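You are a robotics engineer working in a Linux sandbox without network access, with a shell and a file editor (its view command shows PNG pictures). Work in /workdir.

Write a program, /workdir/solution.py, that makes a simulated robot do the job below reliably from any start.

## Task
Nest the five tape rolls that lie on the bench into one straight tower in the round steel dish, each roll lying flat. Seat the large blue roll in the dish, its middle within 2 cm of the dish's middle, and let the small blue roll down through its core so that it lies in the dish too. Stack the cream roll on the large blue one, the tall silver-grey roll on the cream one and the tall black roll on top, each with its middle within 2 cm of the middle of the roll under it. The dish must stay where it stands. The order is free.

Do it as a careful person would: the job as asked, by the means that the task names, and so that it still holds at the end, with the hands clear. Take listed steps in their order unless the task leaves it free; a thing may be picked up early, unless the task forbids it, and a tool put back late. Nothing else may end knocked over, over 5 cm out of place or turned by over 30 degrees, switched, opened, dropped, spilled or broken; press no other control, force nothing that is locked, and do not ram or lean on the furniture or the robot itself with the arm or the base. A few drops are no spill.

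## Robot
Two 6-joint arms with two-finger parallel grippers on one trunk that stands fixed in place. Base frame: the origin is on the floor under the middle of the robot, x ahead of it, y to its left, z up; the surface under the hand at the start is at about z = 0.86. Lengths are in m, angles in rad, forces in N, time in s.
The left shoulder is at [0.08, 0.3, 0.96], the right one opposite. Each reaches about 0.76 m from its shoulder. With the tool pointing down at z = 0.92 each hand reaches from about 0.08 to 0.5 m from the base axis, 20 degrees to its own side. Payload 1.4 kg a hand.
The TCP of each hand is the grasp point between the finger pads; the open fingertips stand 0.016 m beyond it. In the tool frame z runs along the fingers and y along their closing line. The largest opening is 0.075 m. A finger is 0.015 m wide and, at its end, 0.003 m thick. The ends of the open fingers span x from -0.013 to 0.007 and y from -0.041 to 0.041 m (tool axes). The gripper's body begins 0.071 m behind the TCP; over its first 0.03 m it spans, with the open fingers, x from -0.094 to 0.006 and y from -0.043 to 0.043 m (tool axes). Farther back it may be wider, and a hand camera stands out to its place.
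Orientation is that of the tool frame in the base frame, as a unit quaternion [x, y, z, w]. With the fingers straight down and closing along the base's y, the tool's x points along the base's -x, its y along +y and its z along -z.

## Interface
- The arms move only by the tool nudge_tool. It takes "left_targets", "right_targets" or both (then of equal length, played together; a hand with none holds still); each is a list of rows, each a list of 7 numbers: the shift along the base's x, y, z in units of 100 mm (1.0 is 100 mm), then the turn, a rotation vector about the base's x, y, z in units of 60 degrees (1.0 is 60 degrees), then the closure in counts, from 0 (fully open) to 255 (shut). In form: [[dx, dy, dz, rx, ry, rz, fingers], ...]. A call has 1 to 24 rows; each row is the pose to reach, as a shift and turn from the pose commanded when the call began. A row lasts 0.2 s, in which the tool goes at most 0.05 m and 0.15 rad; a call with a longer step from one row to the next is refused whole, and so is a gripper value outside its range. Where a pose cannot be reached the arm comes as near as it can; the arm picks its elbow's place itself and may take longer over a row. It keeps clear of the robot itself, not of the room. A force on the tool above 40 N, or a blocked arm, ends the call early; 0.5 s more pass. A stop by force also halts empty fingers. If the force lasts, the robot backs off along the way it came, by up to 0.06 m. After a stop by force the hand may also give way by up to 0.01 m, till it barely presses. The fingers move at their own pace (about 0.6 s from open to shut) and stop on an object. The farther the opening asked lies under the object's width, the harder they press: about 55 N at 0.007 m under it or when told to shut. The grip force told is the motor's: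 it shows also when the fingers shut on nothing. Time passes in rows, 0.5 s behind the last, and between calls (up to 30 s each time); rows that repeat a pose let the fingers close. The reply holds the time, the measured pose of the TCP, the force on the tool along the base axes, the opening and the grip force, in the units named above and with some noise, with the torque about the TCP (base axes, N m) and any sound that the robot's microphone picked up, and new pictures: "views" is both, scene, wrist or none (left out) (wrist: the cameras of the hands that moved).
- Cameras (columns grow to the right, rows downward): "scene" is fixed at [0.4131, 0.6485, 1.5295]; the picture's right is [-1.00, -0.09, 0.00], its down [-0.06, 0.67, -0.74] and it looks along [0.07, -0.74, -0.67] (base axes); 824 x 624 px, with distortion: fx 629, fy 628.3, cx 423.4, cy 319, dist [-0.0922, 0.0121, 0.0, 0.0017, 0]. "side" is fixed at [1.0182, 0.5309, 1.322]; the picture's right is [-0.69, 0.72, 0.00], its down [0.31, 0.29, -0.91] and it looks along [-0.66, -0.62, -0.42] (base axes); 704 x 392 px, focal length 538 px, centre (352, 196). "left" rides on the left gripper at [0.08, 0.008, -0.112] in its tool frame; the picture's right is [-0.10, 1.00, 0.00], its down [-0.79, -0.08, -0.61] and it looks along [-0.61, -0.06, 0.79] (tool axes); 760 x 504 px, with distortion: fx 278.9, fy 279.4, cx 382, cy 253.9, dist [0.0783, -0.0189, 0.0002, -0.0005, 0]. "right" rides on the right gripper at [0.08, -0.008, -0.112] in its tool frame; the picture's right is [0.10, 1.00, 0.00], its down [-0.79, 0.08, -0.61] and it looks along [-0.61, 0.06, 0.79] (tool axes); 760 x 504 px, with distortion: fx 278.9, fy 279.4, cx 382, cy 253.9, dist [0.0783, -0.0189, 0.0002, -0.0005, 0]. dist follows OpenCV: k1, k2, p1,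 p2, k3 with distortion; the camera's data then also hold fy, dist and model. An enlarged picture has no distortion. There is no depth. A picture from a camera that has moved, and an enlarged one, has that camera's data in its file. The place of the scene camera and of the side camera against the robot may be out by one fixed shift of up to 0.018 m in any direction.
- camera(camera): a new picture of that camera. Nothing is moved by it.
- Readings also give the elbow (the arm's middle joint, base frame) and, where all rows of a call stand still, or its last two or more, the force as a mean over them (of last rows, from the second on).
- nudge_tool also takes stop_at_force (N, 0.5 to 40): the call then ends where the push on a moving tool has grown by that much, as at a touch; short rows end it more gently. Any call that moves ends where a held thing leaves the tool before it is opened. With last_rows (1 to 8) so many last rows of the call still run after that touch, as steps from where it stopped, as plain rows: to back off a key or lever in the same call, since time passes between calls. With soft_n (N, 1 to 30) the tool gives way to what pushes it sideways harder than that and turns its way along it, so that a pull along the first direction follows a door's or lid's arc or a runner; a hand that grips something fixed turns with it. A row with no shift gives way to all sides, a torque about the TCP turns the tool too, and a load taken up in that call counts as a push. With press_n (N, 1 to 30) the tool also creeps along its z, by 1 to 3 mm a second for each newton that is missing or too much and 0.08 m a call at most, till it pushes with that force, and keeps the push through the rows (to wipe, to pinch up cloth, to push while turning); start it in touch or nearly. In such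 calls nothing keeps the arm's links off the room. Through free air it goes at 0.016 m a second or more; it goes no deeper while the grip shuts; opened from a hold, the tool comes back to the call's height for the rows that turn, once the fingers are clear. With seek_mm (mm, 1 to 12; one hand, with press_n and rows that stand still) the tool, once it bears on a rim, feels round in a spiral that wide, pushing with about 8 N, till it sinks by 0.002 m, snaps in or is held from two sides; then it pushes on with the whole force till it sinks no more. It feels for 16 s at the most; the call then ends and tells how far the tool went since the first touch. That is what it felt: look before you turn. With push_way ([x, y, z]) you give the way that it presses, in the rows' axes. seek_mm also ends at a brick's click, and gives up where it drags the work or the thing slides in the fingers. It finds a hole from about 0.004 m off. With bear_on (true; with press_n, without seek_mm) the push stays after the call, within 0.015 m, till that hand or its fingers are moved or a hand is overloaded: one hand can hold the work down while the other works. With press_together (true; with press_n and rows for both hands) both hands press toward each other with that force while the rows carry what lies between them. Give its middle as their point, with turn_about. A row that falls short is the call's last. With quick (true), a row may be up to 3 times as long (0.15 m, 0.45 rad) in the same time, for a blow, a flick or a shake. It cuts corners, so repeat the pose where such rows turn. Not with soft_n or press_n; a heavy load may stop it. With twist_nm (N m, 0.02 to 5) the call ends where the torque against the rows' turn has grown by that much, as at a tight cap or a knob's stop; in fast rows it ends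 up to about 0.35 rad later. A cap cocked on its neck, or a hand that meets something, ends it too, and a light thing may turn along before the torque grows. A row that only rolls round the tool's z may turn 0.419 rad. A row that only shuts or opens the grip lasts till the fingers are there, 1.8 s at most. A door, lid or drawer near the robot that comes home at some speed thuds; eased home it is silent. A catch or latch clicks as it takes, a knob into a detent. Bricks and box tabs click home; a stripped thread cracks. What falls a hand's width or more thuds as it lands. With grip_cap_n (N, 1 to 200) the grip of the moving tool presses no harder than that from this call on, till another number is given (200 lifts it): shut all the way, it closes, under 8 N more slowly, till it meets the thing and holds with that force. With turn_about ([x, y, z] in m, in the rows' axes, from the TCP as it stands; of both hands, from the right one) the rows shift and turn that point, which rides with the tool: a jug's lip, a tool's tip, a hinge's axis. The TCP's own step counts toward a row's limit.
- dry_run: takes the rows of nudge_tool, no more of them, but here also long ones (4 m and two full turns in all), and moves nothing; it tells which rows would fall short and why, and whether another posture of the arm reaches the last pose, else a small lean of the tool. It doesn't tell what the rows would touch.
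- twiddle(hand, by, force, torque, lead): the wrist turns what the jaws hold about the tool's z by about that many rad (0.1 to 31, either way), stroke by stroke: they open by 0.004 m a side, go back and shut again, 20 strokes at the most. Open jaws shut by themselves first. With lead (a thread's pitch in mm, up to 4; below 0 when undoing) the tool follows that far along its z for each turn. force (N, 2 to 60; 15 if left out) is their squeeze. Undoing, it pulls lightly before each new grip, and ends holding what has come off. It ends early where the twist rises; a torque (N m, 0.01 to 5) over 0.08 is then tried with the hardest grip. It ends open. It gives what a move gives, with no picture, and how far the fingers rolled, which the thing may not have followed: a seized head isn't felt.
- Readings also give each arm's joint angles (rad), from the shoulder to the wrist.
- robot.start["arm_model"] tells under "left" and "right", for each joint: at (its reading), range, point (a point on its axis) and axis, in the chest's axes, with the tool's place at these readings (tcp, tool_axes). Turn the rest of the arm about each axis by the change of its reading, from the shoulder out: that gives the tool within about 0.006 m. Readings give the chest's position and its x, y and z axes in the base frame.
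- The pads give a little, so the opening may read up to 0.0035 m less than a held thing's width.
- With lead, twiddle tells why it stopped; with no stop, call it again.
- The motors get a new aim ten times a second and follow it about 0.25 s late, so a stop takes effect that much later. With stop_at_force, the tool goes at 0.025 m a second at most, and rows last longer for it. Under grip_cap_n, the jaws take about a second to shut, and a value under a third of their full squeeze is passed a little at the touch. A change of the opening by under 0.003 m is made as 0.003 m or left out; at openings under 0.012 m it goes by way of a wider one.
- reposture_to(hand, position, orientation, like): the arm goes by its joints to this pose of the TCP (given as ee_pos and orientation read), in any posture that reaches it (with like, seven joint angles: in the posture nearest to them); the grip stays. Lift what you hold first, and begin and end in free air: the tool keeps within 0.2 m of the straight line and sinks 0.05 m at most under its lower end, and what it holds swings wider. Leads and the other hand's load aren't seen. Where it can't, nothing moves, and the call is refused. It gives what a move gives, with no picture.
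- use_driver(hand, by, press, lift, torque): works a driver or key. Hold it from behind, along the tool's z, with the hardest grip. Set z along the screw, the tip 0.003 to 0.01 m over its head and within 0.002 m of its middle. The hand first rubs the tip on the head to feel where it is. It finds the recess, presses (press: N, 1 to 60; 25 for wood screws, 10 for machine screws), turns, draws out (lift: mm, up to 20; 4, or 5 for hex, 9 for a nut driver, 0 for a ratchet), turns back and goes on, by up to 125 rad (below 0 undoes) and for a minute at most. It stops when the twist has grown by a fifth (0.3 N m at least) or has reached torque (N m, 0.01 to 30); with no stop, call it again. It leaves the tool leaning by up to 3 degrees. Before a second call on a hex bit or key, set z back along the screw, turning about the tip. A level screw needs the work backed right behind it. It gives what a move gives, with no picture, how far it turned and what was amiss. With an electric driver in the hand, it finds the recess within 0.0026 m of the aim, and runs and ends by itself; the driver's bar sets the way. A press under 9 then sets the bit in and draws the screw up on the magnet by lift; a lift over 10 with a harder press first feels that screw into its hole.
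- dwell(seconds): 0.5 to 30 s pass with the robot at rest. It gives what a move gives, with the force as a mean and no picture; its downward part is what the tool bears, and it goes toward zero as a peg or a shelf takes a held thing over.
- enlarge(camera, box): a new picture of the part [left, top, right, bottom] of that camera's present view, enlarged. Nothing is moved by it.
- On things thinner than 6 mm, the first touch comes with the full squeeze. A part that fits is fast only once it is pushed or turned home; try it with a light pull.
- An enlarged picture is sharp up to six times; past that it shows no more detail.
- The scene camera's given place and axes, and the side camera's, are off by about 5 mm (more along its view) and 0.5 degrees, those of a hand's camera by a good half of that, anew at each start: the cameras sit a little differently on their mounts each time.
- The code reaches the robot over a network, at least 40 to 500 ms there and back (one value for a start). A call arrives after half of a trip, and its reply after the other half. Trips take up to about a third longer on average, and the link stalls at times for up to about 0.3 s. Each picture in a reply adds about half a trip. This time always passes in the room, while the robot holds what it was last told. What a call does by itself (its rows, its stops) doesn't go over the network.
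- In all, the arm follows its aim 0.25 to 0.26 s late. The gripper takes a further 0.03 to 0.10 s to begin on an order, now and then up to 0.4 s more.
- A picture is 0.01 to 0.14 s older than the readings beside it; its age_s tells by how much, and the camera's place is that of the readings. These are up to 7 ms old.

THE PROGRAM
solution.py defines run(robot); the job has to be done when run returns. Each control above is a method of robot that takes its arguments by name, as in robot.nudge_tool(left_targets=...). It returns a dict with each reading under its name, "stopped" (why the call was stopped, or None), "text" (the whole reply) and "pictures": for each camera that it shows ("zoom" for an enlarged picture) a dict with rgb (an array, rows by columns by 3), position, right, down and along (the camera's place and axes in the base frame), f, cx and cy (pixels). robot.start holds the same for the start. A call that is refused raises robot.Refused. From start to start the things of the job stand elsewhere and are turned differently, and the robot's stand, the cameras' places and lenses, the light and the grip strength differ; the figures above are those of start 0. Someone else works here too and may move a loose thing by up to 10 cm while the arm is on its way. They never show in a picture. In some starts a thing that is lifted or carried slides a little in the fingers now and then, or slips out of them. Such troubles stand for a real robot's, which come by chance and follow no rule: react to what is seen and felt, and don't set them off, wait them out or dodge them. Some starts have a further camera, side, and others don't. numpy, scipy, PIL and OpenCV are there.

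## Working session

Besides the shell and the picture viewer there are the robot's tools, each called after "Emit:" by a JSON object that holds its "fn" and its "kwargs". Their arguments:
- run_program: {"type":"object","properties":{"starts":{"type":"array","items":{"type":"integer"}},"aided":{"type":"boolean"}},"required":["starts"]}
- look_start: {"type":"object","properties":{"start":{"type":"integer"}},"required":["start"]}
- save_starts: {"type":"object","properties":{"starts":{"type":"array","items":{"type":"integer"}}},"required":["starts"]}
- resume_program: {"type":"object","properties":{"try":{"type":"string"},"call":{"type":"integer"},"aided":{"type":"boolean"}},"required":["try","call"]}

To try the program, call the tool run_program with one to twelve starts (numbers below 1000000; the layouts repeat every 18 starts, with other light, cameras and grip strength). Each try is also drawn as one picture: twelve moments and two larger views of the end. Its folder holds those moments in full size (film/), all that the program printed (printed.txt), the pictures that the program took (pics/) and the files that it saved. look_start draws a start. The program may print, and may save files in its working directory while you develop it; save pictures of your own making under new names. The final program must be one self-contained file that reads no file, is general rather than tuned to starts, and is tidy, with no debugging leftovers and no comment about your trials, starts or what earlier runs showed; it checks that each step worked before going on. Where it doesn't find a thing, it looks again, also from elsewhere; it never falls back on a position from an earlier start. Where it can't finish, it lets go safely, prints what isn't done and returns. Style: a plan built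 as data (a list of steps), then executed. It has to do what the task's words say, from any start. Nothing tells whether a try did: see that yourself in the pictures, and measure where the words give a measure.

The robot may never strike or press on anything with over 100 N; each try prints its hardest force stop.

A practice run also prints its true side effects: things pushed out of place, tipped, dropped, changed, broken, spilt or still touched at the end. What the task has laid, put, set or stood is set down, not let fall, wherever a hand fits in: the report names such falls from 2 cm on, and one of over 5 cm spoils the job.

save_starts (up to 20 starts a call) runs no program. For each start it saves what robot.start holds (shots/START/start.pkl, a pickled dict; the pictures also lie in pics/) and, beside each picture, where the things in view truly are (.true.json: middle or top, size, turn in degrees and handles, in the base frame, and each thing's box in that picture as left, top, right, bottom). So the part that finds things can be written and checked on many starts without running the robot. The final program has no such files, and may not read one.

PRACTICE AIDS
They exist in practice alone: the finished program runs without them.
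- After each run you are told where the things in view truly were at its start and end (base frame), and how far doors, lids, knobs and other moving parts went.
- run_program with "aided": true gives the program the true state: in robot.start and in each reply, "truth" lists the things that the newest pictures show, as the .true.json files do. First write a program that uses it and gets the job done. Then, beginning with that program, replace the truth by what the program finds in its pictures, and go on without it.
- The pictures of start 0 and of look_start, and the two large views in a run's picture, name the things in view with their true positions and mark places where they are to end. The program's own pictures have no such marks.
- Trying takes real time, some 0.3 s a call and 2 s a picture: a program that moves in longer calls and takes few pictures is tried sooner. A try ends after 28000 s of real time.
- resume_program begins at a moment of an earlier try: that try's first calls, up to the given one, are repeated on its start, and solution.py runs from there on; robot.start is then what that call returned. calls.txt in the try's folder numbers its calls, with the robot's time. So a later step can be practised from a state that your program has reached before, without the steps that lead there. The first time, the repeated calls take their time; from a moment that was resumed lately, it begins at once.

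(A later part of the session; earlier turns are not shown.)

```bash
cd /workdir && cat dev/p3_job.py
```

```text
# --------------------------------------------------------------------- the map

def lying_at(shape, point):
    """The place of a thing that lies flat on the bench under a point."""
    return Place(np.r_[point[:2], BENCH_Z + shape.foot + shape.height], UP)


def seat(step, base):
    """Where a step's roll belongs, its base being at that place."""
    return Place(base.top + (step.roll.height - step.inside * step.base.height) * UP, UP)


def covering(shape, place, places):
    """The rolls that lie over a thing, the highest first."""
    above = [roll for roll, other in places.items() if roll not in (DISH, shape)
             and across(other.top - place.top) < shape.radius + roll.radius - 0.015
             and other.top[2] > place.top[2] + 0.004
             and other.top[2] - roll.height + roll.radius * np.sin(other.tilt) > place.top[2] - 0.012]
    return sorted(above, key=lambda roll: -places[roll].top[2])


def headroom(points, places):
    """How far the points have to rise to be over the bench and the things near them."""
    need = BENCH_Z - points[:, 2].min()
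    for shape, place in places.items():
        over = across(points - place.top) < shape.radius + 0.04
        if over.any():
            need = max(need, place.rims(shape)[:, 2].max() - points[over, 2].min())
    return need


def sight(view, shape, expected, places, spread, lean):
    """Search a view for a thing, allowing for what the other things hide of it."""
    rolls = {roll: place for roll, place in places.items() if roll not in (DISH, shape)}
    if shape is DISH:
        sunk = any(across(place.top - expected.top) < 0.04 and place.top[2] < expected.top[2]
                   for place in rolls.values())
    else:
        dish = places.get(DISH)
        sunk = bool(dish and across(dish.top - expected.top) < 0.04 and expected.top[2] < dish.top[2] + 0.008)
    farthest = across(expected.top - view.origin) + 0.04
    view = view.without([place.rims(roll) for roll, place in rolls.items()
                         if place.top[2] > expected.top[2] + 0.012 and across(place.top - view.origin) < farthest])
    return locate(view, replace(shape, sunk=sunk), expected, spread, lean)


class Survey:
    """A search for all the things, in one view after another."""

    def __init__(self, robot, arms):
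        self.robot, self.arms = robot, arms
        self.last = {}          # where each thing was last known to be
        self.found = {}
        self.too_high = {}      # by how much a fixed camera's given place is too high

    @property
    def missing(self):
        return [shape for shape in THINGS if shape not in self.found]

    def begin(self, places):
        self.last.update(places)
        self.found = {}

    def past_arms(self, view):
        return view.without([part for arm in self.arms for part in arm.bulk()])

    def search_fixed(self):
        """Look for what is missing with the fixed cameras; the first survey also learns their height."""
        for camera in ("scene", "side"):
            if self.missing and camera in self.robot.start["pictures"]:
                view = self.past_arms(View(self.robot.camera(camera=camera)["pictures"][camera]))
                if not self.last and camera not in self.too_high:
                    misses = [place.top[2] - lying_at(shape, place.top).top[2]
                              for shape, place in assign(view, THINGS, {}).items()]
                    self.too_high[camera] = np.median(misses or [0])
                view.origin = view.origin - self.too_high.get(camera, self.too_high["scene"]) * UP
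                self.search(view, camera)

    def search(self, view, camera=None):
        """Look for what is missing: where it last was, then flat on the bench, then leaning on something."""
        on_bench = cache(lambda: assign(view, self.missing, self.found))
        any(self.find_dish(view, camera, guess) for guess in self.dish_guesses(view, on_bench))
        for roll in self.lost_rolls():
            self.examine(view, camera, roll, self.last.get(roll))
        for roll in self.lost_rolls():
            self.examine(view, camera, roll, on_bench().get(roll))
        for near in (None, DISH):
            for roll in self.lost_rolls():
                if roll in self.last:
                    middle = lying_at(roll, self.last.get(near, self.last[roll]).top).shifted(0.04 * UP)
                    fit = locate(view, roll, middle, np.array([0.12, 0.12, 0.05]), 0.7, self.found)
                    self.examine(view, camera, roll, fit.place if fit.colour > 0.5 else None)

    def dish_guesses(self, view, on_bench):
        """Goes through the places where the dish may be, the likeliest first."""
        yield self.last.get(DISH)
        if len(self.contents()) > 1:
            yield locate(view, replace(DISH, sunk=True), self.last[DISH], np.array([0.12, 0.12, 0.01]), 0.005).place
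        yield on_bench().get(DISH)

    def lost_rolls(self):
        """Goes through the missing rolls, from the highest down; one that is covered counts as found."""
        rolls = [shape for shape in self.missing if shape is not DISH]
        for roll in sorted(rolls, key=lambda roll: -self.last[roll].top[2] if roll in self.last else 0):
            if roll not in self.found:
                yield roll
            for other, place in self.contents().items():
                if other is not DISH and covering(other, place, self.found):
                    self.found.setdefault(other, place)

    def contents(self):
        """The dish and what was last in it."""
        dish = self.last.get(DISH)
        return {shape: place for shape, place in self.last.items() if dish and across(place.top - dish.top) < 0.03}

    def find_dish(self, view, camera, guess):
        """Find the dish, and take its contents along if it has moved; or set the view right by it."""
        if guess is None:
            return False
        guess, last, contents = lying_at(DISH, guess.top), self.last.get(DISH), self.contents()
        shifted = {shape: place.shifted(guess.top - last.top) for shape, place in contents.items()}
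        fit = sight(self.closer(view, camera, guess), DISH, guess, shifted, 0.02, 0.005 if camera else 0.08)
        if fit.sure:
            seen = Place(view.at_height(fit.place.top, guess.top[2]), UP)
            unmoved = last and across(seen.top - last.top) < (0.006 if camera == "scene" else 0.03)
            dish = self.found.setdefault(DISH, last if unmoved else seen)
            view.origin = view.origin + (dish.top - seen.top) * (camera != "scene")
            self.last.update({shape: place.shifted(dish.top - last.top) for shape, place in contents.items()})
        return fit.sure

    def examine(self, view, camera, roll, guess):
        """Take a close look for a roll at a guessed place."""
        if guess is None:
            return
        close = self.closer(view, camera, guess)
        fit = sight(close, roll, guess, self.found, 0.02, 0.08)
        if fit.sure and fit.merit > 2 and fit.colour > 0.2:
            if fit.edges < 0.88:        # it may lie higher than guessed, on something
                wider = sight(close, roll, fit.place, self.found, 0.04, 0.25)
                fit = wider if wider.merit > 1.2 * fit.merit and wider.edges > fit.edges + 0.08 else fit
            place = self.settled(view, roll, fit.place)
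            if not clashes(roll, place.top[None], place.axis[None], self.found)[0]:
                self.found[roll] = place

    def closer(self, view, camera, place):
        """An enlargement of a fixed camera's view around a place."""
        if camera is None:
            return view
        half = view.size / 7
        middle = np.clip(view.project(place.top), half, view.size - half)
        reply = self.robot.enlarge(camera=camera, box=[int(v) for v in np.r_[middle - half, middle + half]])
        zoomed = View(reply["pictures"]["zoom"], 2, view.bench)
        zoomed.origin = view.origin
        return self.past_arms(zoomed)

    def settled(self, view, roll, place):
        """A level roll is at the height of the bench, or of its place in the tower, if the sighting agrees."""
        for known in filter(None, (self.contents().get(roll), lying_at(roll, place.top))):
            top = view.at_height(place.top, known.top[2])
            level = max(place.tilt, known.tilt) < 0.07
            if level and abs((place.top - top)[2]) < 0.019 and across(top - known.top) < 0.04:
                return Place(top, UP)
        return place


# --------------------------------------------------------------------- the job

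PITCHES = np.radians(np.arange(20, 66, 5))
TURNS = np.radians(np.arange(-45, 46, 15))
DETOUR = 0.008      # the effort of putting a roll down on the way
PLAY = 0.007        # a step by which the fingers are opened
ROUNDS = 40


@dataclass(frozen=True)
class Move:
    """A way to take a roll to a goal: the arm, and where the roll is in its tool frame."""
    effort: float
    goal: Place
    arm: Arm = None
    hold: Place = None


class Job:
    """The map of the things, and the moves that work through the plan."""

    def __init__(self, robot):
        self.robot = robot
        self.arms = [Arm(robot, "left"), Arm(robot, "right")]
        self.places = {}    # where each thing lies; a carried roll isn't in it
        self.search = Survey(robot, self.arms)
        self.spots = {}     # where each roll first lay: patches of the bench that are free of clutter
        self.setbacks = 0   # in a row
        self.fruitless = 0  # surveys in a row that missed something needed

    def seated(self, step):
        if step.roll not in self.places or step.base not in self.places:
            return False
        place = self.places[step.roll]
        miss = place.top - seat(step, self.places[step.base]).top
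        return across(miss) < (0.018 if step.inside else 0.014) and abs(miss[2]) < 0.012 and place.tilt < 0.07

    # ------------------------------------------------------------------ looking

    def survey(self):
        """Map all things afresh: by the fixed cameras, then again with an arm moved, and by its camera."""
        self.search.begin(self.places)
        self.search.search_fixed()
        for arm in self.arms:
            for heading in np.array([0.2, -0.3, -0.8]) * np.sign(arm.base[1]):
                if self.search.missing:
                    position = arm.base + [0.28 * np.cos(heading), 0.28 * np.sin(heading), BENCH_Z + 0.2]
                    self.travel(arm, Pose(position, pointing(heading, 0.45)))
                    self.search.search_fixed()
                if self.search.missing:
                    self.search.search(arm.look())
            self.park(arm)
        self.places = dict(self.search.found)
        self.spots = {**{shape: place.top for shape, place in self.places.items() if shape is not DISH}, **self.spots}

    def sight_lying(self, arm, view, shape, spread, lean):
        """Where the hand camera shows a thing of the map, or None.  A level one also shows how the tool leans."""
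        known = self.places[shape]
        fit = sight(view, shape, known, {**self.places, arm.roll: arm.load} if arm.roll else self.places, spread, lean)
        if not fit.sure:        # in deep shadow, a faint outline just where it is expected bears the map out
            return known if fit.edges > 0.55 and np.linalg.norm(fit.place.top - known.top) < 0.003 else None
        return arm.level_by(view, fit.place) if known.tilt < 0.01 else fit.place

    def sight_roll(self, arm, view, roll, spread, lean):
        """Find a roll of the map afresh.  Its height is the map's, so it sets that of the arm right."""
        place = self.sight_lying(arm, view, roll, spread, lean)
        if place is None:
            raise Trouble(f"the {roll.name} isn't where it was")
        rise = (place.top - self.places[roll].top) * UP
        arm.bias, self.places[roll] = arm.bias + rise, place.shifted(-rise)

    def sight_base(self, arm, view, base, spread, lean):
        """Set the arm's readings right by a part of the tower; tells whether it was seen."""
        place = self.sight_lying(arm, view, base, spread, lean)
        if place:
            arm.bias = arm.bias + place.top - self.places[base].top
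        return place is not None

    def sight_load(self, arm, view):
        """Find the carried roll afresh, as it may have slid in the fingers; tells whether its place is known."""
        fit = sight(view, arm.roll, arm.load, self.places, 0.005, 0.06)
        if fit.edges < 0.75:
            slid = sight(view, arm.roll, arm.load.shifted(-0.01 * UP), self.places, 0.025, 0.35)
            if slid.merit > max(1.3 * fit.merit, 2):
                fit = slid
        if fit.sure:
            arm.hold = arm.pose.to_tool(fit.place)
        return fit.edges > 0.53

    def came_along(self, arm, view, roll):
        """Whether a roll that was let go is seen on the fingers rather than where it was put."""
        hanging = sight(view, roll, arm.load, self.places, 0.008, 0.15)
        lifted = hanging.sure and hanging.place.top[2] > self.places[roll].top[2] + 0.01
        return lifted and hanging.edges > sight(view, roll, self.places[roll], self.places, 0.008, 0.04).edges

    def take_bearings(self, arm):
        """Learn how an arm's readings stand to the map, from a look at the top of the tower."""
        arm.bias, arm.twist = np.zeros(3), Rot.identity()
        shape = (covering(DISH, self.places[DISH], self.places) + [DISH])[0]
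        top = self.places[shape].top
        back = 0.09 * unit((arm.base - top) * [1, 1, 0])
        self.travel(arm, Pose(top + back + 0.07 * UP, pointing(arm.heading(top), 0.45)))
        arm.oriented = self.sight_base(arm, arm.look(), shape, 0.035, 0.1)
        if not arm.oriented:
            raise Trouble(f"the {shape.name} isn't where it was")

    # ----------------------------------------------------------------- planning

    def approach(self, arm, roll, hold, place):
        """The easiest way to have a hold on a roll at a place: its effort, and the heading (None if there is none)."""
        hand, options = hand_points(roll.wall + 0.01), [(np.inf, None)]
        others = {shape: other for shape, other in self.places.items() if shape is not roll}
        idle = next(other.rest.position for other in self.arms if other is not arm)
        for turn in TURNS:
            heading = arm.heading(place.top) + turn
            pose = pose_for(hold, place, heading)
            reach = min(arm.spare_reach(pose.shifted(shift)) for shift in (0, 0.02 * UP))
            if reach > 0.003:
                points = pose.points(hand)
                room = clearances(points, others)
                if room.min() > -0.008 and across(np.vstack([points, place.rims(roll)]) - idle).min() > 0.13:
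                    strain = 0.5 * max(0.03 - reach, 0) + 0.004 * turn ** 2
                    options.append((strain + np.maximum(0.012 - room, 0).sum(), heading))
        return min(options, key=lambda option: option[0])

    def best_move(self, roll, start, goal):
        """The arm and the hold that serve best at both ends; after setbacks the choice is varied."""
        moves, whim = [], np.random.default_rng(self.setbacks)
        for arm, pitch, side in product(self.arms, PITCHES, (-1, 1)):
            hold = wall_pinch(roll, pitch, side)
            effort = 0.012 * abs(pitch - 0.5) + 0.25 * max(pitch - 0.8, 0) ** 2 + 0.001 * self.setbacks * whim.random()
            effort += sum(self.approach(arm, roll, hold, place)[0] for place in (start, goal))
            moves.append(Move(effort, goal, arm, hold))
        return min(moves, key=lambda move: move.effort)

    def free_spots(self, roll):
        """Places on the bench where a roll can be put down."""
        spots = [lying_at(roll, point) for shape, point in self.spots.items() if shape.radius > roll.radius - 0.003]
        return [spot for spot in spots if all(across(spot.top - place.top) > roll.radius + shape.radius + 0.003
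                                              for shape, place in self.places.items())]

    def route(self, roll, goal):
        """The first move of a roll toward a goal: straight there, or to a spot from where it is easier to take."""
        direct = self.best_move(roll, self.places[roll], goal)
        options = [(direct.effort, direct)]
        for spot in self.free_spots(roll):
            onward = self.best_move(roll, spot, goal).effort + DETOUR
            if onward < direct.effort:
                move = self.best_move(roll, self.places[roll], spot)
                options.append((move.effort + onward, move))
        return min(options, key=lambda option: option[0])[1]

    # ------------------------------------------------------------------- moving

    def way_over(self, arm, goal):
        """Poses from the arm's to a goal, no higher over the things on the way than it takes to clear them."""
        start, body = arm.pose, arm.body()
        count = 2 + int(across(goal.position - start.position) / 0.02)
        poses = [start.towards(goal, share) for share in np.linspace(0, 1, count)]
        heights = np.array([pose.position[2] + headroom(pose.points(body), self.places) for pose in poses])
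        heights += arm.slump + (0.042 if arm.roll else 0.034)     # a load may slide down in the fingers
        heights[[0, -1]] = np.maximum(heights[[0, -1]], [start.position[2], goal.position[2]])
        heights = (heights - 0.02 * np.abs(np.subtract.outer(range(count), range(count)))).max(1)
        heights = np.minimum(np.maximum.accumulate(heights), np.maximum.accumulate(heights[::-1])[::-1])
        return [pose.shifted((z - pose.position[2]) * UP) for pose, z in zip(poses, heights)]

    def travel(self, arm, goal):
        """Rise till the hand is clear of everything, then go to a pose."""
        for _ in range(6):
            way = self.way_over(arm, goal)
            lack = (way[0].position - arm.pose.position)[2]
            if lack < 0.006:
                return arm.follow([arm.within_reach(pose, 0.012) for pose in way[1:] + [goal]])
            arm.rise(lack)
        raise Trouble(f"the {arm.name} hand doesn't get clear")

    def park(self, arm):
        if across(arm.rest.position - arm.pose.position) > 0.04:
            self.travel(arm, arm.rest)
            arm.aim = arm.reading.position[2]

    def heading_for(self, arm, roll, hold, place):
        heading = self.approach(arm, roll, hold, place)[1]
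        if heading is None:
            raise Trouble(f"the {arm.name} hand can't reach there with its hold on the {roll.name}")
        return heading

    def pick(self, arm, roll, hold):
        """Close in on a roll by sight, pinch its wall and lift it."""
        if not arm.oriented:
            self.take_bearings(arm)
        pose = pose_for(hold, self.places[roll], self.heading_for(arm, roll, hold, self.places[roll]))
        arm.set_gap(roll.wall + (0.012 if across(self.places[roll].top - self.places[DISH].top) < 0.02 else 0.02))
        self.travel(arm, pose.shifted(0.065 * slantwise(pose)))
        self.sight_roll(arm, arm.look(), roll, 0.025, 0.08)
        heading = self.heading_for(arm, roll, hold, self.places[roll])
        for height in (roll.pinch + 0.016, 0.0):
            for _ in range(5):
                view = arm.move(pose_for(hold, self.places[roll], heading).shifted(height * UP))
                self.sight_roll(arm, view, roll, 0.008, 0.04)
                miss = arm.pose.position - pose_for(hold, self.places[roll], heading).position
                aside, amiss = across(miss), abs(miss[2] - height + 0.0025)     # a little too deep does no harm
                if (aside < 0.0045 and amiss < 0.004 + 0.2 * height) or arm.slump > 0.035:
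                    break
            if aside > 0.008 or amiss > 0.0065 + height:
                raise Trouble(f"the fingers don't get round the wall of the {roll.name}")
        arm.set_gap(0)
        if not -0.005 < arm.gap - roll.wall < 0.012:
            raise Trouble(f"the fingers missed the wall of the {roll.name}")
        arm.roll, arm.hold = roll, arm.pose.to_tool(self.places.pop(roll))
        self.sight_load(arm, arm.move(arm.pose.shifted(0.04 * UP)))

    def let_down(self, arm, goal, heading, into=None):
        """Lower the roll to a goal by short moves, aimed by sight till it is into its base; tells if it got there."""
        entry, slack = (into.height, 0.0025) if into else (0.0, 0.005)
        pressed = 0.0
        for _ in range(24):
            miss, before = arm.load.top - goal.top, arm.pose.position[2]
            height = miss[2]
            if height < 0.001 or (height < 0.005 and pressed > 0.008):
                return across(miss) < 0.009
            if pressed > 0.028:
                break
            if across(miss) < slack or height < entry:
                drop = min(0.013, height + 0.002)
            else:
                drop = max(height - entry - 0.022 - 0.4 * across(miss), 0)
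            view = arm.move(pose_for(arm.hold, goal.shifted((height - drop) * UP), heading), pace=0.008)
            pressed = max(pressed + drop - (before - arm.pose.position[2]), 0)
            if arm.load.top[2] > goal.top[2] + entry - 0.003:
                self.sight_load(arm, view)
            if into and arm.load.top[2] > goal.top[2] + entry + 0.005:
                self.sight_base(arm, view, into, 0.005, 0.03)
        return False

    def release(self, arm, goal, cramped=False):
        """Make sure that the roll is borne, open the fingers, draw them out and see that it stays behind."""
        arm.bed()
        roll = arm.roll
        self.places[roll], arm.roll = Place(np.r_[arm.load.top[:2], goal.top[2]], UP), None
        arm.set_gap(arm.gap + (1 if cramped else 2) * PLAY)
        for attempt in range(3):
            if cramped or attempt:      # the inner finger may wedge in the core: move it, but not the outer one
                arm.follow([arm.pose.shifted(PLAY / 2 * np.sign(arm.hold.top[1]) * arm.pose.rotation.apply([0, 1, 0]))])
                arm.set_gap(arm.gap + PLAY)
            low = arm.pose
            arm.rise(roll.pinch + 0.01 + arm.slump)
            if not self.came_along(arm, arm.look(), roll):
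                return
            arm.follow([low], pace=0.008)
        raise Trouble(f"the {roll.name} clings to the fingers")

    def put(self, arm, step):
        """Carry the roll to beside its base for a look at that, let it down onto its seat and let go."""
        goal, into = seat(step, self.places[step.base]), step.base if step.inside else None
        if not into:        # aim a little toward the dish's middle, so that errors don't add up to a lean
            inward = (self.places[DISH].top - goal.top) * [1, 1, 0]
            goal = goal.shifted(min(across(inward) / 2, 0.004) * unit(inward))
        for _ in range(3):
            heading = self.heading_for(arm, arm.roll, arm.hold, goal)
            outward = np.sign(arm.hold.top[1]) * pointing(heading, 0).apply([0, 1, 0])
            beside = goal.shifted(0.06 * outward + (0.04 + step.inside * step.base.height) * UP)
            self.travel(arm, pose_for(arm.hold, beside, heading))
            view = arm.look()
            if not self.sight_load(arm, view):
                raise Trouble(f"the {step.roll.name} has slid out of sight")
            if not self.sight_base(arm, view, step.base, 0.02, 0.06):
                raise Trouble(f"the {step.base.name} isn't where it was")
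            heading = self.heading_for(arm, arm.roll, arm.hold, goal)
            if self.let_down(arm, goal.shifted(0.0025 * step.inside * outward), heading, into):
                return self.release(arm, goal, cramped=step.inside)
        raise Trouble(f"the {step.roll.name} doesn't go down onto its seat")

    def put_down(self, arm, spots):
        """Set the carried roll down on the bench, at the easiest of some spots."""
        spots = sorted(spots, key=lambda spot: across(spot.top - arm.load.top))
        options = [(*self.approach(arm, arm.roll, arm.hold, spot), spot) for spot in spots]
        _, heading, spot = min(options, key=lambda option: option[0] + 0.01 * across(option[2].top - arm.load.top))
        heading = arm.heading(spot.top) if heading is None else heading
        self.travel(arm, pose_for(arm.hold, spot.shifted(0.035 * UP), heading))
        self.sight_load(arm, arm.look())
        self.let_down(arm, spot, heading)
        self.release(arm, spot)

    # ------------------------------------------------------------ the whole job

    def advance(self, step):
        """Make one move toward a step: seat its roll, pass it nearer, or take away a roll that is in its way."""
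        for shape in (DISH, step.base, step.roll):
            if shape not in self.places:
                self.fruitless += 1
                raise Trouble(f"the {shape.name} is nowhere to be seen")
        self.fruitless = 0
        goal = seat(step, self.places[step.base])
        others = {shape: place for shape, place in self.places.items() if shape is not step.roll}
        in_the_way = [roll for shape in (step.roll, step.base) for roll in covering(shape, self.places[shape], others)]
        if in_the_way:
            roll = in_the_way[0]
            moves = [self.best_move(roll, self.places[roll], spot) for spot in self.free_spots(roll)]
            move = min(moves + [Move(np.inf, goal)], key=lambda move: move.effort)
        else:
            roll, move = step.roll, self.route(step.roll, goal)
        if move.effort == np.inf:
            raise Trouble(f"no hand can take the {roll.name} anywhere")
        self.pick(move.arm, roll, move.hold)
        if move.goal is goal:
            self.put(move.arm, step)
        else:
            self.put_down(move.arm, [move.goal])

    def clear_hands(self):
        """Put down or let go of whatever is held, and draw both hands back."""
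        for arm in self.arms:
            if arm.roll and arm.pinching:
                self.put_down(arm, self.free_spots(arm.roll) or [lying_at(arm.roll, arm.load.top)])
            if arm.roll:
                self.places[arm.roll], arm.roll = lying_at(arm.roll, arm.load.top), None
            if arm.closure == 255:
                arm.set_gap(arm.gap + 0.012)
            if arm.pose.position[2] < BENCH_Z + 0.07:
                arm.rise(0.07)
            self.park(arm)

    def execute(self, plan):
        """Work through the plan, with a fresh survey before each move and at the end; returns the steps left."""
        for _ in range(ROUNDS):
            try:
                self.clear_hands()
                self.survey()
                left = [step for step in plan if not self.seated(step)]
                if not left:
                    return []
                self.advance(left[0])
                self.setbacks = 0
            except (Trouble, self.robot.Refused) as trouble:
                print(f"Setback: {trouble}.")
                self.setbacks += 1
            if self.fruitless > 2:
                break
        with suppress(Trouble, self.robot.Refused):
            self.clear_hands()
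            self.survey()
        return [step for step in plan if not self.seated(step)]


def run(robot):
    left = Job(robot).execute(PLAN)
    for step in left:
        print(f"Not done: the {step.roll.name} isn't seated {'in' if step.inside else 'on'} the {step.base.name}.")
    if not left:
        print("The tower stands in the dish.")
```

```bash
cd /workdir && cat dev/p4_debug.py dev/p5_fault.py dev/p6_noside.py dev/dig.py; ls; ls -d */*start67* 2>/dev/null
```

```text
# ======================= DEBUG WRAPPER (not in the final file) =======================
import pickle as _pk, time as _tm, traceback as _tb, os as _os
np.set_printoptions(suppress=True, precision=1, linewidth=220)
_ORDER = [BLUE, DISH, SMALL, CREAM, GREY, BLACK]
_D = dict(truth={}, n=0, calls=0, t=0.0)
_LOGF = []
def _log(*a):
    _LOGF.append('%d ' % _D['calls'] + ' '.join(str(x) for x in a))
def _mm(v): return '[' + ' '.join('%.0f' % x for x in np.atleast_1d(v) * 1000) + ']'
def _key(shape): return shape.name.split()[0][:5]
class _Proxy:
    def __init__(s, robot):
        s._r = robot; s.start = robot.start; s.Refused = robot.Refused; s._note(robot.start)
    def _note(s, r):
        _D['t'] = r.get('t', _D['t'])
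        for t in r.get('truth') or []:
            sz = t.get('size', [0, 0, 0]); nm = t['name']
            if nm in ('masking tape', 'screw dish', 'insulating tape', 'duct tape'):
                _D.setdefault('seen', []).append(t)
        if r.get('truth'):
            _D['truth'] = [t for t in r['truth'] if t['name'] in ('masking tape', 'screw dish', 'insulating tape', 'duct tape')]
    def __getattr__(s, k):
        f = getattr(s._r, k)
        def call(**kw):
            r = f(**kw); _D['calls'] += 1; s._note(r)
            for h in ('left', 'right'):
                if h + '_targets' in kw:
                    row = kw[h + '_targets'][-1]; p = np.array(r[h + '_ee_pos'])
                    moved = p - _D.get(h, np.array(s.start[h + '_ee_pos']))
                    notes = [l for l in r['text'].split('\n') if not l.startswith(('left_', 'right_', 'chest', 't:')) and 'allow a turn' not in l and 'picture' not in l.lower()]
                    _log('  move', h[0], len(kw[h + '_targets']), 'ask', _mm(np.array(row[:3]) / 10), 'got', _mm(moved), 'z%.0f' % (p[2] * 1000), 'F%.0f' % np.linalg.norm(r[h + '_force']), 'gap %.1f/%d' % (r[h + '_finger_gap'] * 1000, row[6]), r['stopped'] or '', ' '.join(notes)[:200])
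                    _D[h] = p
            return r
        return call
def _true_of(shape, near):
    nm = {'large': 'masking tape', 'cream': 'masking tape', 'dish': 'screw dish', 'small': 'insulating tape'}.get(_key(shape), 'duct tape')
    c = [t for t in _D['truth'] if t['name'] == nm] if _D['truth'] else []
    if not c: return None
    tops = [np.array(t['centre']) + [0, 0, (shape.height + shape.foot) / 2] for t in c]
    k = int(np.argmin([np.linalg.norm(p - near) for p in tops]))
    return tops[k], c[k]['tilt']
_locate, _Vinit = locate, View.__init__
def _vinit(self, picture, shrink=1, bench=None):
    _Vinit(self, picture, shrink, bench); self._rgb = cv2.resize(picture['rgb'], tuple(int(v) for v in self.size), interpolation=cv2.INTER_AREA)
View.__init__ = _vinit
def locate(view, shape, expected, spread, lean, *a, **k):
    t0 = _tm.process_time(); fit = _locate(view, shape, expected, spread, lean, *a, **k); _D['n'] += 1
    tr = _true_of(shape, fit.place.top)
    _log('  fit#%d' % _D['n'], _key(shape) + ('*' if shape.sunk else ''), 'e%.2f c%.1f m%.1f' % (fit.edges, fit.colour, fit.merit), 'OK' if fit.sure else 'NO', 'd', _mm(fit.place.top - expected.top), 'ax', np.degrees(fit.place.axis[:2]),
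         ('err %s T%s t%s' % (_mm(fit.place.top - tr[0]), _mm(tr[0]), tr[1])) if tr else '')
    im = view._rgb[:, :, ::-1].copy(); im[view.hidden > 0] = im[view.hidden > 0] // 2 + np.uint8([0, 0, 20])
    L = outline(view, shape, fit.place.top[None], fit.place.axis[None], 64)[0]; uv, seen = L.pixels, L.facing
    for u in uv[seen & view.pixels(uv)[2]]: cv2.circle(im, (int(round(u[0])), int(round(u[1]))), 1, (0, 255, 0) if fit.sure else (0, 0, 255), -1)
    _os.makedirs('fits', exist_ok=True); cv2.imwrite('fits/%03d.jpg' % _D['n'], im, [1, 88])
    v = copy(view); v.edge_gaps = v.tone = None
    _pk.dump(dict(rgb=cv2.imencode('.png', view._rgb)[1], hidden=cv2.imencode('.png', view.hidden)[1], origin=view.origin, axes=view.axes, focal=view.focal, centre=view.centre, dist=view.dist, bench=view.bench,
                  shape=shape.name, sunk=shape.sunk, expected=(expected.top, expected.axis), spread=spread, lean=lean, fit=(fit.place.top, fit.place.axis, fit.edges, fit.colour, fit.length), true=tr), open('fits/%03d.pkl' % _D['n'], 'wb')) if _SAVE else None
    return fit
_SAVE = True
def _wrap(cls, name):
    f = getattr(cls, name)
    def g(self, *a, **k):
        if name not in ('sight_load', 'park'): _log(name.upper(), *[(_key(x) if isinstance(x, Shape) else _key(x.roll) if isinstance(x, Step) else x.name if isinstance(x, Arm) else round(float(x), 4) if isinstance(x, float) else '') for x in a])
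        if name == 'release': _D['goal'] = a[1]
        r = f(self, *a, **k)
        if name == 'route' and r.arm: _log('   ->', r.arm.name, 'pitch %.0f' % np.degrees(np.arccos(-r.hold.axis[2])), 'hold', _mm(r.hold.top), 'effort', _mm(r.effort), 'to', _mm(r.goal.top))
        if name == 'take_bearings': _log('   -> bias', _mm(a[0].bias), 'twist', np.degrees(a[0].twist.as_rotvec()))
        if name == 'sight_load': _LOGF[-1] += ' hold %s %s' % (_mm(a[0].hold.top), np.degrees([np.arctan2(-a[0].hold.axis[0], -a[0].hold.axis[2]), a[0].hold.axis[1]]))
        if name == 'came_along': _log('   -> CLINGS' if r else '   -> stays')
        if name == 'survey': _log('   ->', {_key(s): _mm(p.top) for s, p in self.places.items()})
        return r
    setattr(cls, name, g)
for _n in ('survey', 'take_bearings', 'route', 'pick', 'put', 'let_down', 'release', 'park', 'sight_load', 'clear_hands', 'put_down', 'came_along'):
    if hasattr(Job, _n): _wrap(Job, _n)
_bed = Arm.bed
def _bed2(self):
    def true():
        tr = _true_of(self.roll, self.load.top)
        return ('%.0f' % ((tr[0][2] - _D['goal'].top[2]) * 1000), tr[1], tr[0]) if tr else ('?', '?', np.zeros(3))
    a = true(); n = _D['calls']; _bed(self); n = _D['calls'] - n
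    if _D['truth']:
        self.robot.camera(camera=self.name); b = true()
        _log('TRUE', 'drop%s>%s' % (a[0], b[0]), 't%s>%s' % (a[1], b[1]), 'n%d' % n, 'slid%.0f' % (1000 * across(a[2] - b[2])))
Arm.bed = _bed2
_Tinit = Trouble.__init__
def _tinit(self, *a): _Tinit(self, *a); _log('TROUBLE', *a)
Trouble.__init__ = _tinit
_run = run
def run(robot):
    try:
        _run(_Proxy(robot))
    except Exception:
        _log(_tb.format_exc()); print(_tb.format_exc()[-700:])
    open('log.txt', 'w').write('\n'.join(_LOGF) + '\n')


# ======================= FAULT INJECTION (practice only) =======================
_put0 = Job.put
def _put(self, arm, step):
    if 'rng' not in _D:
        _D['rng'] = np.random.default_rng(int(abs(np.sum(self.robot.start['pictures']['scene']['position'])) * 1e4) + _FSEED)
        _D['victim'] = (BLUE, CREAM, CREAM, GREY)[_D['rng'].integers(4)]
    if step.roll is _D['victim']:
        _D['victim'] = None
        goal = seat(step, self.places[step.base])
        heading = self.heading_for(arm, arm.roll, arm.hold, goal)
        off = _D['rng'].uniform(0.02, 0.075)
        there = goal.shifted(off * unit((arm.load.top - goal.top) * [1, 1, 0]) + (0.04 + step.inside * step.base.height) * UP)
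        self.travel(arm, pose_for(arm.hold, there, heading))
        _log('FAULT', _key(step.roll), _mm(off)); print('FAULT', _key(step.roll), _mm(off))
        roll, arm.roll = arm.roll, None
        arm.set_gap(arm.gap + 0.008); arm.set_gap(0); arm.roll = roll
        raise Trouble('injected drop')
    return _put0(self, arm, step)
Job.put = _put
_FSEED = 0
_ex = Survey.examine
def _ex2(self, view, camera, roll, guess):
    if 'blind' not in _D: _D['blind'] = THINGS[1 + int(abs(self.robot.start['pictures']['scene']['f']) * 10) % 5]; print('BLIND', _key(_D['blind']))
    if camera and roll is _D['blind'] and not self.last: return
    return _ex(self, view, camera, roll, guess)
Survey.examine = _ex2
_run1 = run
def run(robot):
    robot.start['pictures'].pop('side', None)
    _run1(robot)


_run1 = run
def run(robot):
    robot.start['pictures'].pop('side', None)
    _run1(robot)
"""digest of a run's log: routes, weak fits, release heights, forces"""
import sys,re,glob
for run in sys.argv[1:]:
  for d in sorted(glob.glob('/workdir/runs/'+run)):
    L=open(d+'/log.txt').read().split('\n'); out=[]; F=0; lastT=None; ctx=''; cur=None
    for l in L:
        w=l.split()
        if len(w)<2: continue
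        if w[1].isupper(): ctx=w[1]
        if w[1]=='ROUTE': cur=w[2]
        if w[1]=='->' and 'pitch' in l: out.append('| %s %s %s%s'%(w[0],cur,w[2][0],w[4]))
        m=re.search(r' F(\d+) ',l)
        if m and int(m[1])>=16: out.append('F%s@%s'%(m[1],w[0]))
        m=re.search(r'fit#(\d+) (\S+) e(\S+) c(\S+) m(\S+) (OK|NO) d \[(.*?)\]',l)
        if m:
            e,c,mer=map(float,m.group(3,4,5)); dd=[abs(int(x)) for x in m[7].split()]
            if ctx=="CAME_ALONG": pass
            elif m[6]=="NO" or e<0.70 or mer<1.2 or c<0.35: out.append('%s#%s(%s %s e%.2f c%.1f m%.1f)'%(m[6],m[1],ctx[:4].lower(),m[2],e,c,mer))
            elif ctx=='LET_DOWN' and max(dd)>4: out.append('jump#%s(%s %s)'%(m[1],m[2],m[7]))
        if w[1]=='LET_DOWN': n0=int(w[0])
        if w[1]=='RELEASE' and int(w[0])-n0>8: out.append('[down %d calls]'%(int(w[0])-n0))
        if w[1]=='TRUE' and (int(re.findall(r'-?\d+',w[2]+' 0 0')[1])>4 or w[4]!='n1'): out.append(' '.join(w[2:]))
        if w[1]=='TROUBLE': out.append('!!%s %s'%(w[0],' '.join(w[2:])[:70]))
        if 'Traceback' in l: out.append('!!!!TRACEBACK')
    print(d.split('/')[-1],' '.join(out))
dev
dev_bak_007
dev_bak_012
dev_bak_020
dev_bak_025
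final_v1.py.txt
final_v2.py.txt
m0.png
m1.png
pics
runs
shots
solution.py
start0
summ.py
runs/026_start67
runs/027_start67
runs/029_start67
```

```bash
cd /workdir && grep -v "  move" runs/029_start67/log.txt | head -80 | cut -c1-220; ls runs/029_start67 runs/029_start67/pics | head -50
```

```text
0 CLEAR_HANDS
4 SURVEY
6   fit#1 silve e0.96 c1.0 m8.3 OK d [1 -0 -1] ax [0.3 0. ] err [3 4 -5] T[438 394 908] t0
7   fit#2 black e0.86 c1.0 m5.5 OK d [9 -12 -6] ax [0.1 0.3] err [5 -3 -8] T[565 -370 908] t0
7   fit#3 black e0.86 c1.0 m5.5 OK d [3 -4 -2] ax [0.  0.4] err [8 -6 -10] T[565 -370 908] t0
10   fit#4 dish e0.88 c1.0 m1.8 OK d [2 -2 -3] ax [-0. -0.] err [-0 5 -3] T[411 70 902] t0
11   fit#5 cream e0.95 c1.0 m7.9 OK d [3 -2 -2] ax [0.2 0. ] err [2 4 -4] T[360 240 884] t0
15   fit#6 large e0.94 c1.0 m8.4 OK d [18 -27 -26] ax [ 2.5 -2.5] err [10 17 -30] T[459 -126 884] t0
15   fit#7 small e0.66 c0.5 m2.0 NO d [10 -14 -5] ax [ 3.5 -7.4] err [-28 69 -7] T[594 -195 878] t0
18   fit#8 small e0.68 c0.5 m2.0 OK d [19 -16 -8] ax [ 5.  -4.2] err [-15 53 -9] T[594 -195 878] t0
22   fit#9 small e0.86 c0.8 m5.1 OK d [-26 -10 18] ax [-7.8 -2.7] err [58 2 19] T[594 -195 878] t0
22   fit#10 small e0.89 c0.9 m5.4 OK d [-12 -5 7] ax [-7.7 -1.4] err [46 -3 25] T[594 -195 878] t0
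23    -> {'silve': '[436 401 908]', 'black': '[560 -360 908]', 'dish': '[407 78 902]', 'cream': '[358 247 885]', 'large': '[469 -109 855]', 'small': '[652 -193 897]'}
23 ROUTE large 
23    -> left pitch 20 hold [-4 -46 3] effort [inf] to [407 78 898]
23 TROUBLE no hand can take the large blue roll anywhere
23 CLEAR_HANDS
23 SURVEY
25   fit#11 dish e0.00 c0.0 m-0.0 NO d [0 0 0] ax [0. 0.] err [-4 8 0] T[411 70 902] t0
26   fit#12 black e0.89 c1.0 m5.8 OK d [10 -13 -8] ax [0.  0.3] err [5 -3 -8] T[565 -370 908] t0
27   fit#13 silve e0.96 c1.0 m8.3 OK d [5 -3 -5] ax [0.3 0. ] err [3 4 -5] T[438 394 908] t0
28   fit#14 small e0.00 c0.0 m-0.0 NO d [0 0 0] ax [-7.8 -2.7] err [58 2 19] T[594 -195 878] t0
29   fit#15 cream e0.93 c1.0 m5.3 OK d [4 -3 -4] ax [0.1 0.1] err [2 4 -3] T[360 240 884] t0
30   fit#16 large e0.00 c0.0 m-0.0 NO d [0 0 0] ax [ 2.5 -2.5] err [10 17 -30] T[459 -126 884] t0
30   fit#17 small e0.61 c1.0 m0.8 NO d [-20 -150 25] ax [  1.3 -29.5] err [38 -148 65] T[594 -195 878] t0
31   fit#18 small e0.69 c1.0 m1.3 OK d [2 -7 -4] ax [  0.2 -29.7] err [40 -156 61] T[594 -195 878] t0
31   fit#19 large e0.54 c1.0 m0.4 NO d [-1 -125 38] ax [ 10.9 -17.5] err [9 -108 79] T[459 -126 884] t0
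32   fit#20 large e0.55 c1.0 m0.6 NO d [1 -3 -3] ax [ 12.1 -19.3] err [11 -111 75] T[459 -126 884] t0
32   fit#21 small e0.60 c1.0 m0.4 NO d [152 96 20] ax [34.2  2.8] err [-34 369 61] T[594 -195 878] t0
33   fit#22 small e0.46 c1.0 m0.0 NO d [-3 -4 2] ax [35.5  1.7] err [-37 365 62] T[594 -195 878] t0
33   fit#23 large e0.60 c1.0 m0.7 NO d [-133 135 -37] ax [42.8  1.1] err [-85 -27 4] T[360 240 884] t0
34   fit#24 large e0.68 c1.0 m1.1 OK d [3 1 -6] ax [43.9  0. ] err [-82 -26 -3] T[360 240 884] t0
37   fit#25 dish e0.88 c1.0 m1.8 OK d [2 -2 -2] ax [-0. -0.] err [-2 6 -2] T[411 70 902] t0
38   fit#26 small e0.00 c0.0 m-0.0 NO d [0 0 0] ax [-7.8 -2.7] err [58 2 19] T[594 -195 878] t0
39   fit#27 large e0.00 c0.0 m-0.0 NO d [0 0 0] ax [ 2.5 -2.5] err [10 17 -30] T[459 -126 884] t0
39   fit#28 small e0.64 c0.0 m0.7 NO d [-76 -123 37] ax [ -4.1 -19.3] err [-17 -121 78] T[594 -195 878] t0
39   fit#29 large e0.73 c1.0 m0.8 OK d [-22 151 -35] ax [ 34.1 -27.4] err [-12 168 5] T[459 -126 884] t0
40   fit#30 large e0.66 c1.0 m0.6 NO d [-1 4 3] ax [ 32.5 -28.1] err [-13 171 9] T[459 -126 884] t0
40   fit#31 small e0.54 c1.0 m0.5 NO d [-81 71 -13] ax [ 29.7 -15.3] err [-268 344 27] T[594 -195 878] t0
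41   fit#32 small e0.54 c1.0 m0.5 NO d [2 -12 14] ax [ 31.3 -12.8] err [-266 333 41] T[594 -195 878] t0
41   fit#33 large e0.51 c1.0 m0.4 NO d [-65 62 -20] ax [ 14. -28.] err [-18 -100 20] T[360 240 884] t0
42   fit#34 large e0.52 c1.0 m0.4 NO d [-1 2 -4] ax [ 16.  -23.9] err [-18 -98 16] T[360 240 884] t0
43   fit#35 dish e0.93 c1.0 m2.8 OK d [4 1 -17] ax [ 3.3 -0.9] err [1 9 -17] T[411 70 902] t0
43   fit#36 small e0.49 c0.1 m0.2 NO d [19 20 -13] ax [-2.1 -6.4] err [77 22 5] T[594 -195 878] t0
43   fit#37 large e0.00 c0.0 m-0.0 NO d [0 0 0] ax [ 2.5 -2.5] err [10 17 -30] T[459 -126 884] t0
43   fit#38 small e0.58 c1.0 m2.2 NO d [46 38 25] ax [11.8  0.4] err [105 39 66] T[594 -195 878] t0
43   fit#39 small e0.62 c1.0 m1.5 NO d [-0 1 0] ax [11.8  0.3] err [105 40 66] T[594 -195 878] t0
43   fit#40 large e0.00 c0.0 m-0.0 NO d [0 0 0] ax [0. 0.] err [10 17 41] T[459 -126 884] t0
43   fit#41 small e0.55 c1.0 m0.8 NO d [6 35 -54] ax [ 13.2 -38.3] err [-180 308 -13] T[594 -195 878] t0
43   fit#42 small* e0.78 c1.0 m1.1 OK d [4 2 1] ax [ 14.8 -36.7] err [-177 310 -12] T[594 -195 878] t0
43   fit#43 large e0.00 c0.0 m-0.0 NO d [0 0 0] ax [0. 0.] err [47 -162 41] T[360 240 884] t0
46   fit#44 dish e0.92 c1.0 m2.2 OK d [1 -1 -1] ax [-0. -0.] err [-3 7 -1] T[411 70 902] t0
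47   fit#45 small e0.00 c0.0 m-0.0 NO d [0 0 0] ax [-7.8 -2.7] err [58 2 19] T[594 -195 878] t0
48   fit#46 large e0.47 c1.0 m0.0 NO d [0 11 -12] ax [ 2.5 -2.5] err [11 28 -41] T[459 -126 884] t0
48   fit#47 small e0.48 c0.1 m0.1 NO d [180 84 33] ax [  6.7 -10.6] err [238 86 73] T[594 -195 878] t0
48   fit#48 large e0.59 c1.0 m0.5 NO d [-13 155 -32] ax [ 32.5 -23.7] err [-3 172 8] T[459 -126 884] t0
49   fit#49 large e0.56 c1.0 m0.4 NO d [-2 1 -0] ax [ 32.3 -25.3] err [-5 173 8] T[459 -126 884] t0
49   fit#50 small e0.52 c1.0 m0.4 NO d [30 30 9] ax [44.9 -8.8] err [-156 304 50] T[594 -195 878] t0
50   fit#51 small e0.45 c1.0 m0.0 NO d [1 -2 -1] ax [ 45.3 -10.2] err [-155 301 49] T[594 -195 878] t0
50   fit#52 large e0.64 c1.0 m0.8 NO d [-16 35 14] ax [ 38.  -29.2] err [32 -127 54] T[360 240 884] t0
51   fit#53 large e0.59 c1.0 m0.6 NO d [-4 -1 -1] ax [ 38.4 -30.5] err [27 -127 53] T[360 240 884] t0
52   fit#54 dish e0.87 c1.0 m3.4 OK d [9 7 -20] ax [ 2.2 -1.9] err [5 16 -20] T[411 70 902] t0
52   fit#55 small e0.00 c0.0 m-0.0 NO d [2 -2 6] ax [-7.7 -2.7] err [60 0 24] T[594 -195 878] t0
52   fit#56 large e0.93 c1.0 m8.3 OK d [9 -23 -1] ax [ 2.3 -2.4] err [19 -6 -31] T[459 -126 884] t0
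52   fit#57 small e0.68 c0.5 m2.1 OK d [5 -13 -6] ax [ 3.9 -7.8] err [-23 53 -4] T[594 -195 878] t0
52   fit#58 small e0.75 c0.7 m3.4 OK d [44 -54 -35] ax [ 5.  -5.6] err [21 -1 -39] T[594 -195 878] t0
53    -> {'black': '[560 -360 908]', 'silve': '[436 401 908]', 'cream': '[358 247 885]', 'dish': '[407 78 902]', 'large': '[478 -132 854]', 'small': '[571 -142 874]'}
53 ROUTE large 
53    -> left pitch 20 hold [-4 -46 3] effort [inf] to [407 78 898]
53 TROUBLE no hand can take the large blue roll anywhere
53 CLEAR_HANDS
53 SURVEY
55   fit#59 dish e0.00 c0.0 m-0.0 NO d [0 0 0] ax [0. 0.] err [-4 8 0] T[411 70 902] t0
56   fit#60 silve e0.96 c1.0 m8.3 OK d [5 -3 -5] ax [0.3 0. ] err [3 4 -5] T[438 394 908] t0
57   fit#61 black e0.86 c1.0 m5.4 OK d [8 -11 -7] ax [0.1 0.2] err [3 -1 -7] T[565 -370 908] t0
57   fit#62 black e0.86 c1.0 m5.5 OK d [4 -5 -3] ax [0.  0.4] err [7 -6 -10] T[565 -370 908] t0
58   fit#63 cream e0.93 c1.0 m4.9 OK d [4 -3 -4] ax [ 0.1 -0. ] err [2 4 -4] T[360 240 884] t0
59   fit#64 small e0.00 c0.0 m-0.0 NO d [0 0 0] ax [ 3.9 -7.8] err [-23 53 -4] T[594 -195 878] t0
60   fit#65 large e0.00 c0.0 m-0.0 NO d [0 0 0] ax [ 2.3 -2.4] err [19 -6 -31] T[459 -126 884] t0
60   fit#66 small e0.00 c0.0 m-0.0 NO d [0 0 0] ax [0. 0.] err [-23 53 41] T[594 -195 878] t0
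runs/029_start67:
calls.txt
film
film.png
fits
log.txt
pics
printed.txt
solution.py

runs/029_start67/pics:
000_left.json
000_left.png
000_right.json
000_right.png
000_scene.json
000_scene.png
000_side.json
000_side.png
007_scene.json
007_scene.png
008_zoom.json
008_zoom.png
009_zoom.json
009_zoom.png
012_scene.json
012_scene.png
013_zoom.json
013_zoom.png
014_zoom.json
014_zoom.png
015_left.json
015_left.png
018_scene.json
018_scene.png
019_left.json
019_left.png
022_scene.json
022_scene.png
023_left.json
023_left.png
027_scene.json
027_scene.png
028_right.json
028_right.png
031_scene.json
031_scene.png
032_zoom.json
032_zoom.png
033_zoom.json
```

```bash
cd /workdir && diff <(cat dev/p1_vision.py dev/p2_arm.py dev/p3_job.py) final_v2.py.txt
```

```text
156,158d155
< CAMERA = slab(-0.105, (0.07, 0.088), (-0.02, 0.02)) + slab(-0.125, (0.03, 0.1), (-0.02, 0.02))
< 
< 
177a175
>     camera = slab(-0.105, (0.07, 0.088), (-0.02, 0.02)) + slab(-0.125, (0.03, 0.1), (-0.02, 0.02))
179c177
<     return np.vstack(edges + [CAMERA, wrist])
---
>     return np.vstack(edges + [camera, wrist])
515d512
<         self.rest = Pose(self.base + [0.19, 0, BENCH_Z + 0.11], pointing(0, 0.2))
520c517
<         self.gap, self.elbow = reply[f"{self.name}_finger_gap"], np.array(reply[f"{self.name}_elbow"])
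---
>         self.gap = reply[f"{self.name}_finger_gap"]
635,642d631
<     def bulk(self):
<         """Corners of the convex parts of the whole arm."""
<         wrist = self.pose.points([[-0.044, 0, -0.24], [-0.044, 0, -0.15]])
<         joints = [self.base + self.shoulder[1] * UP, self.elbow, *wrist]
<         cube = np.array(list(product((-0.04, 0.04), repeat=3)))
<         links = [np.vstack([start + cube, end + cube]) for start, end in zip(joints, joints[1:])]
<         return links + [self.pose.points(part) for part in hand_parts(self.gap) + [CAMERA]]
< 
724,725c713,714
<     def __init__(self, robot, arms):
<         self.robot, self.arms = robot, arms
---
>     def __init__(self, robot):
>         self.robot = robot
738,751c727,734
<     def past_arms(self, view):
<         return view.without([part for arm in self.arms for part in arm.bulk()])
< 
<     def search_fixed(self):
<         """Look for what is missing with the fixed cameras; the first survey also learns their height."""
<         for camera in ("scene", "side"):
<             if self.missing and camera in self.robot.start["pictures"]:
<                 view = self.past_arms(View(self.robot.camera(camera=camera)["pictures"][camera]))
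<                 if not self.last and camera not in self.too_high:
<                     misses = [place.top[2] - lying_at(shape, place.top).top[2]
<                               for shape, place in assign(view, THINGS, {}).items()]
<                     self.too_high[camera] = np.median(misses or [0])
<                 view.origin = view.origin - self.too_high.get(camera, self.too_high["scene"]) * UP
<                 self.search(view, camera)
---
>     def search_fixed(self, camera):
>         view = View(self.robot.camera(camera=camera)["pictures"][camera])
>         if not self.last:
>             misses = [place.top[2] - lying_at(shape, place.top).top[2]
>                       for shape, place in assign(view, THINGS, {}).items()]
>             self.too_high[camera] = np.median(misses or [0])
>         view.origin = view.origin - self.too_high.get(camera, self.too_high.get("scene", 0)) * UP
>         self.search(view, camera)
813,814c796
<                 wider = sight(close, roll, fit.place, self.found, 0.04, 0.25)
<                 fit = wider if wider.merit > 1.2 * fit.merit and wider.edges > fit.edges + 0.08 else fit
---
>                 fit = max(fit, sight(close, roll, fit.place, self.found, 0.04, 0.25), key=lambda fit: fit.merit)
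828c810
<         return self.past_arms(zoomed)
---
>         return zoomed
865c847
<         self.search = Survey(robot, self.arms)
---
>         self.search = Survey(robot)
880c862
<         """Map all things afresh: by the fixed cameras, then again with an arm moved, and by its camera."""
---
>         """Map all things afresh: by the fixed cameras, and what they miss by the hand cameras."""
882c864,866
<         self.search.search_fixed()
---
>         for camera in ("scene", "side"):
>             if self.search.missing and camera in self.robot.start["pictures"]:
>                 self.search.search_fixed(camera)
888,889d871
<                     self.search.search_fixed()
<                 if self.search.missing:
952d933
<         idle = next(other.rest.position for other in self.arms if other is not arm)
958,960c939,940
<                 points = pose.points(hand)
<                 room = clearances(points, others)
<                 if room.min() > -0.008 and across(np.vstack([points, place.rims(roll)]) - idle).min() > 0.13:
---
>                 room = clearances(pose.points(hand), others)
>                 if room.min() > -0.008:
1017,1018c997,999
<         if across(arm.rest.position - arm.pose.position) > 0.04:
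<             self.travel(arm, arm.rest)
---
>         rest = Pose(arm.base + [0.19, 0, BENCH_Z + 0.11], pointing(0, 0.2))
>         if across(rest.position - arm.pose.position) > 0.04:
>             self.travel(arm, rest)
1115d1095
<         spots = sorted(spots, key=lambda spot: across(spot.top - arm.load.top))
```

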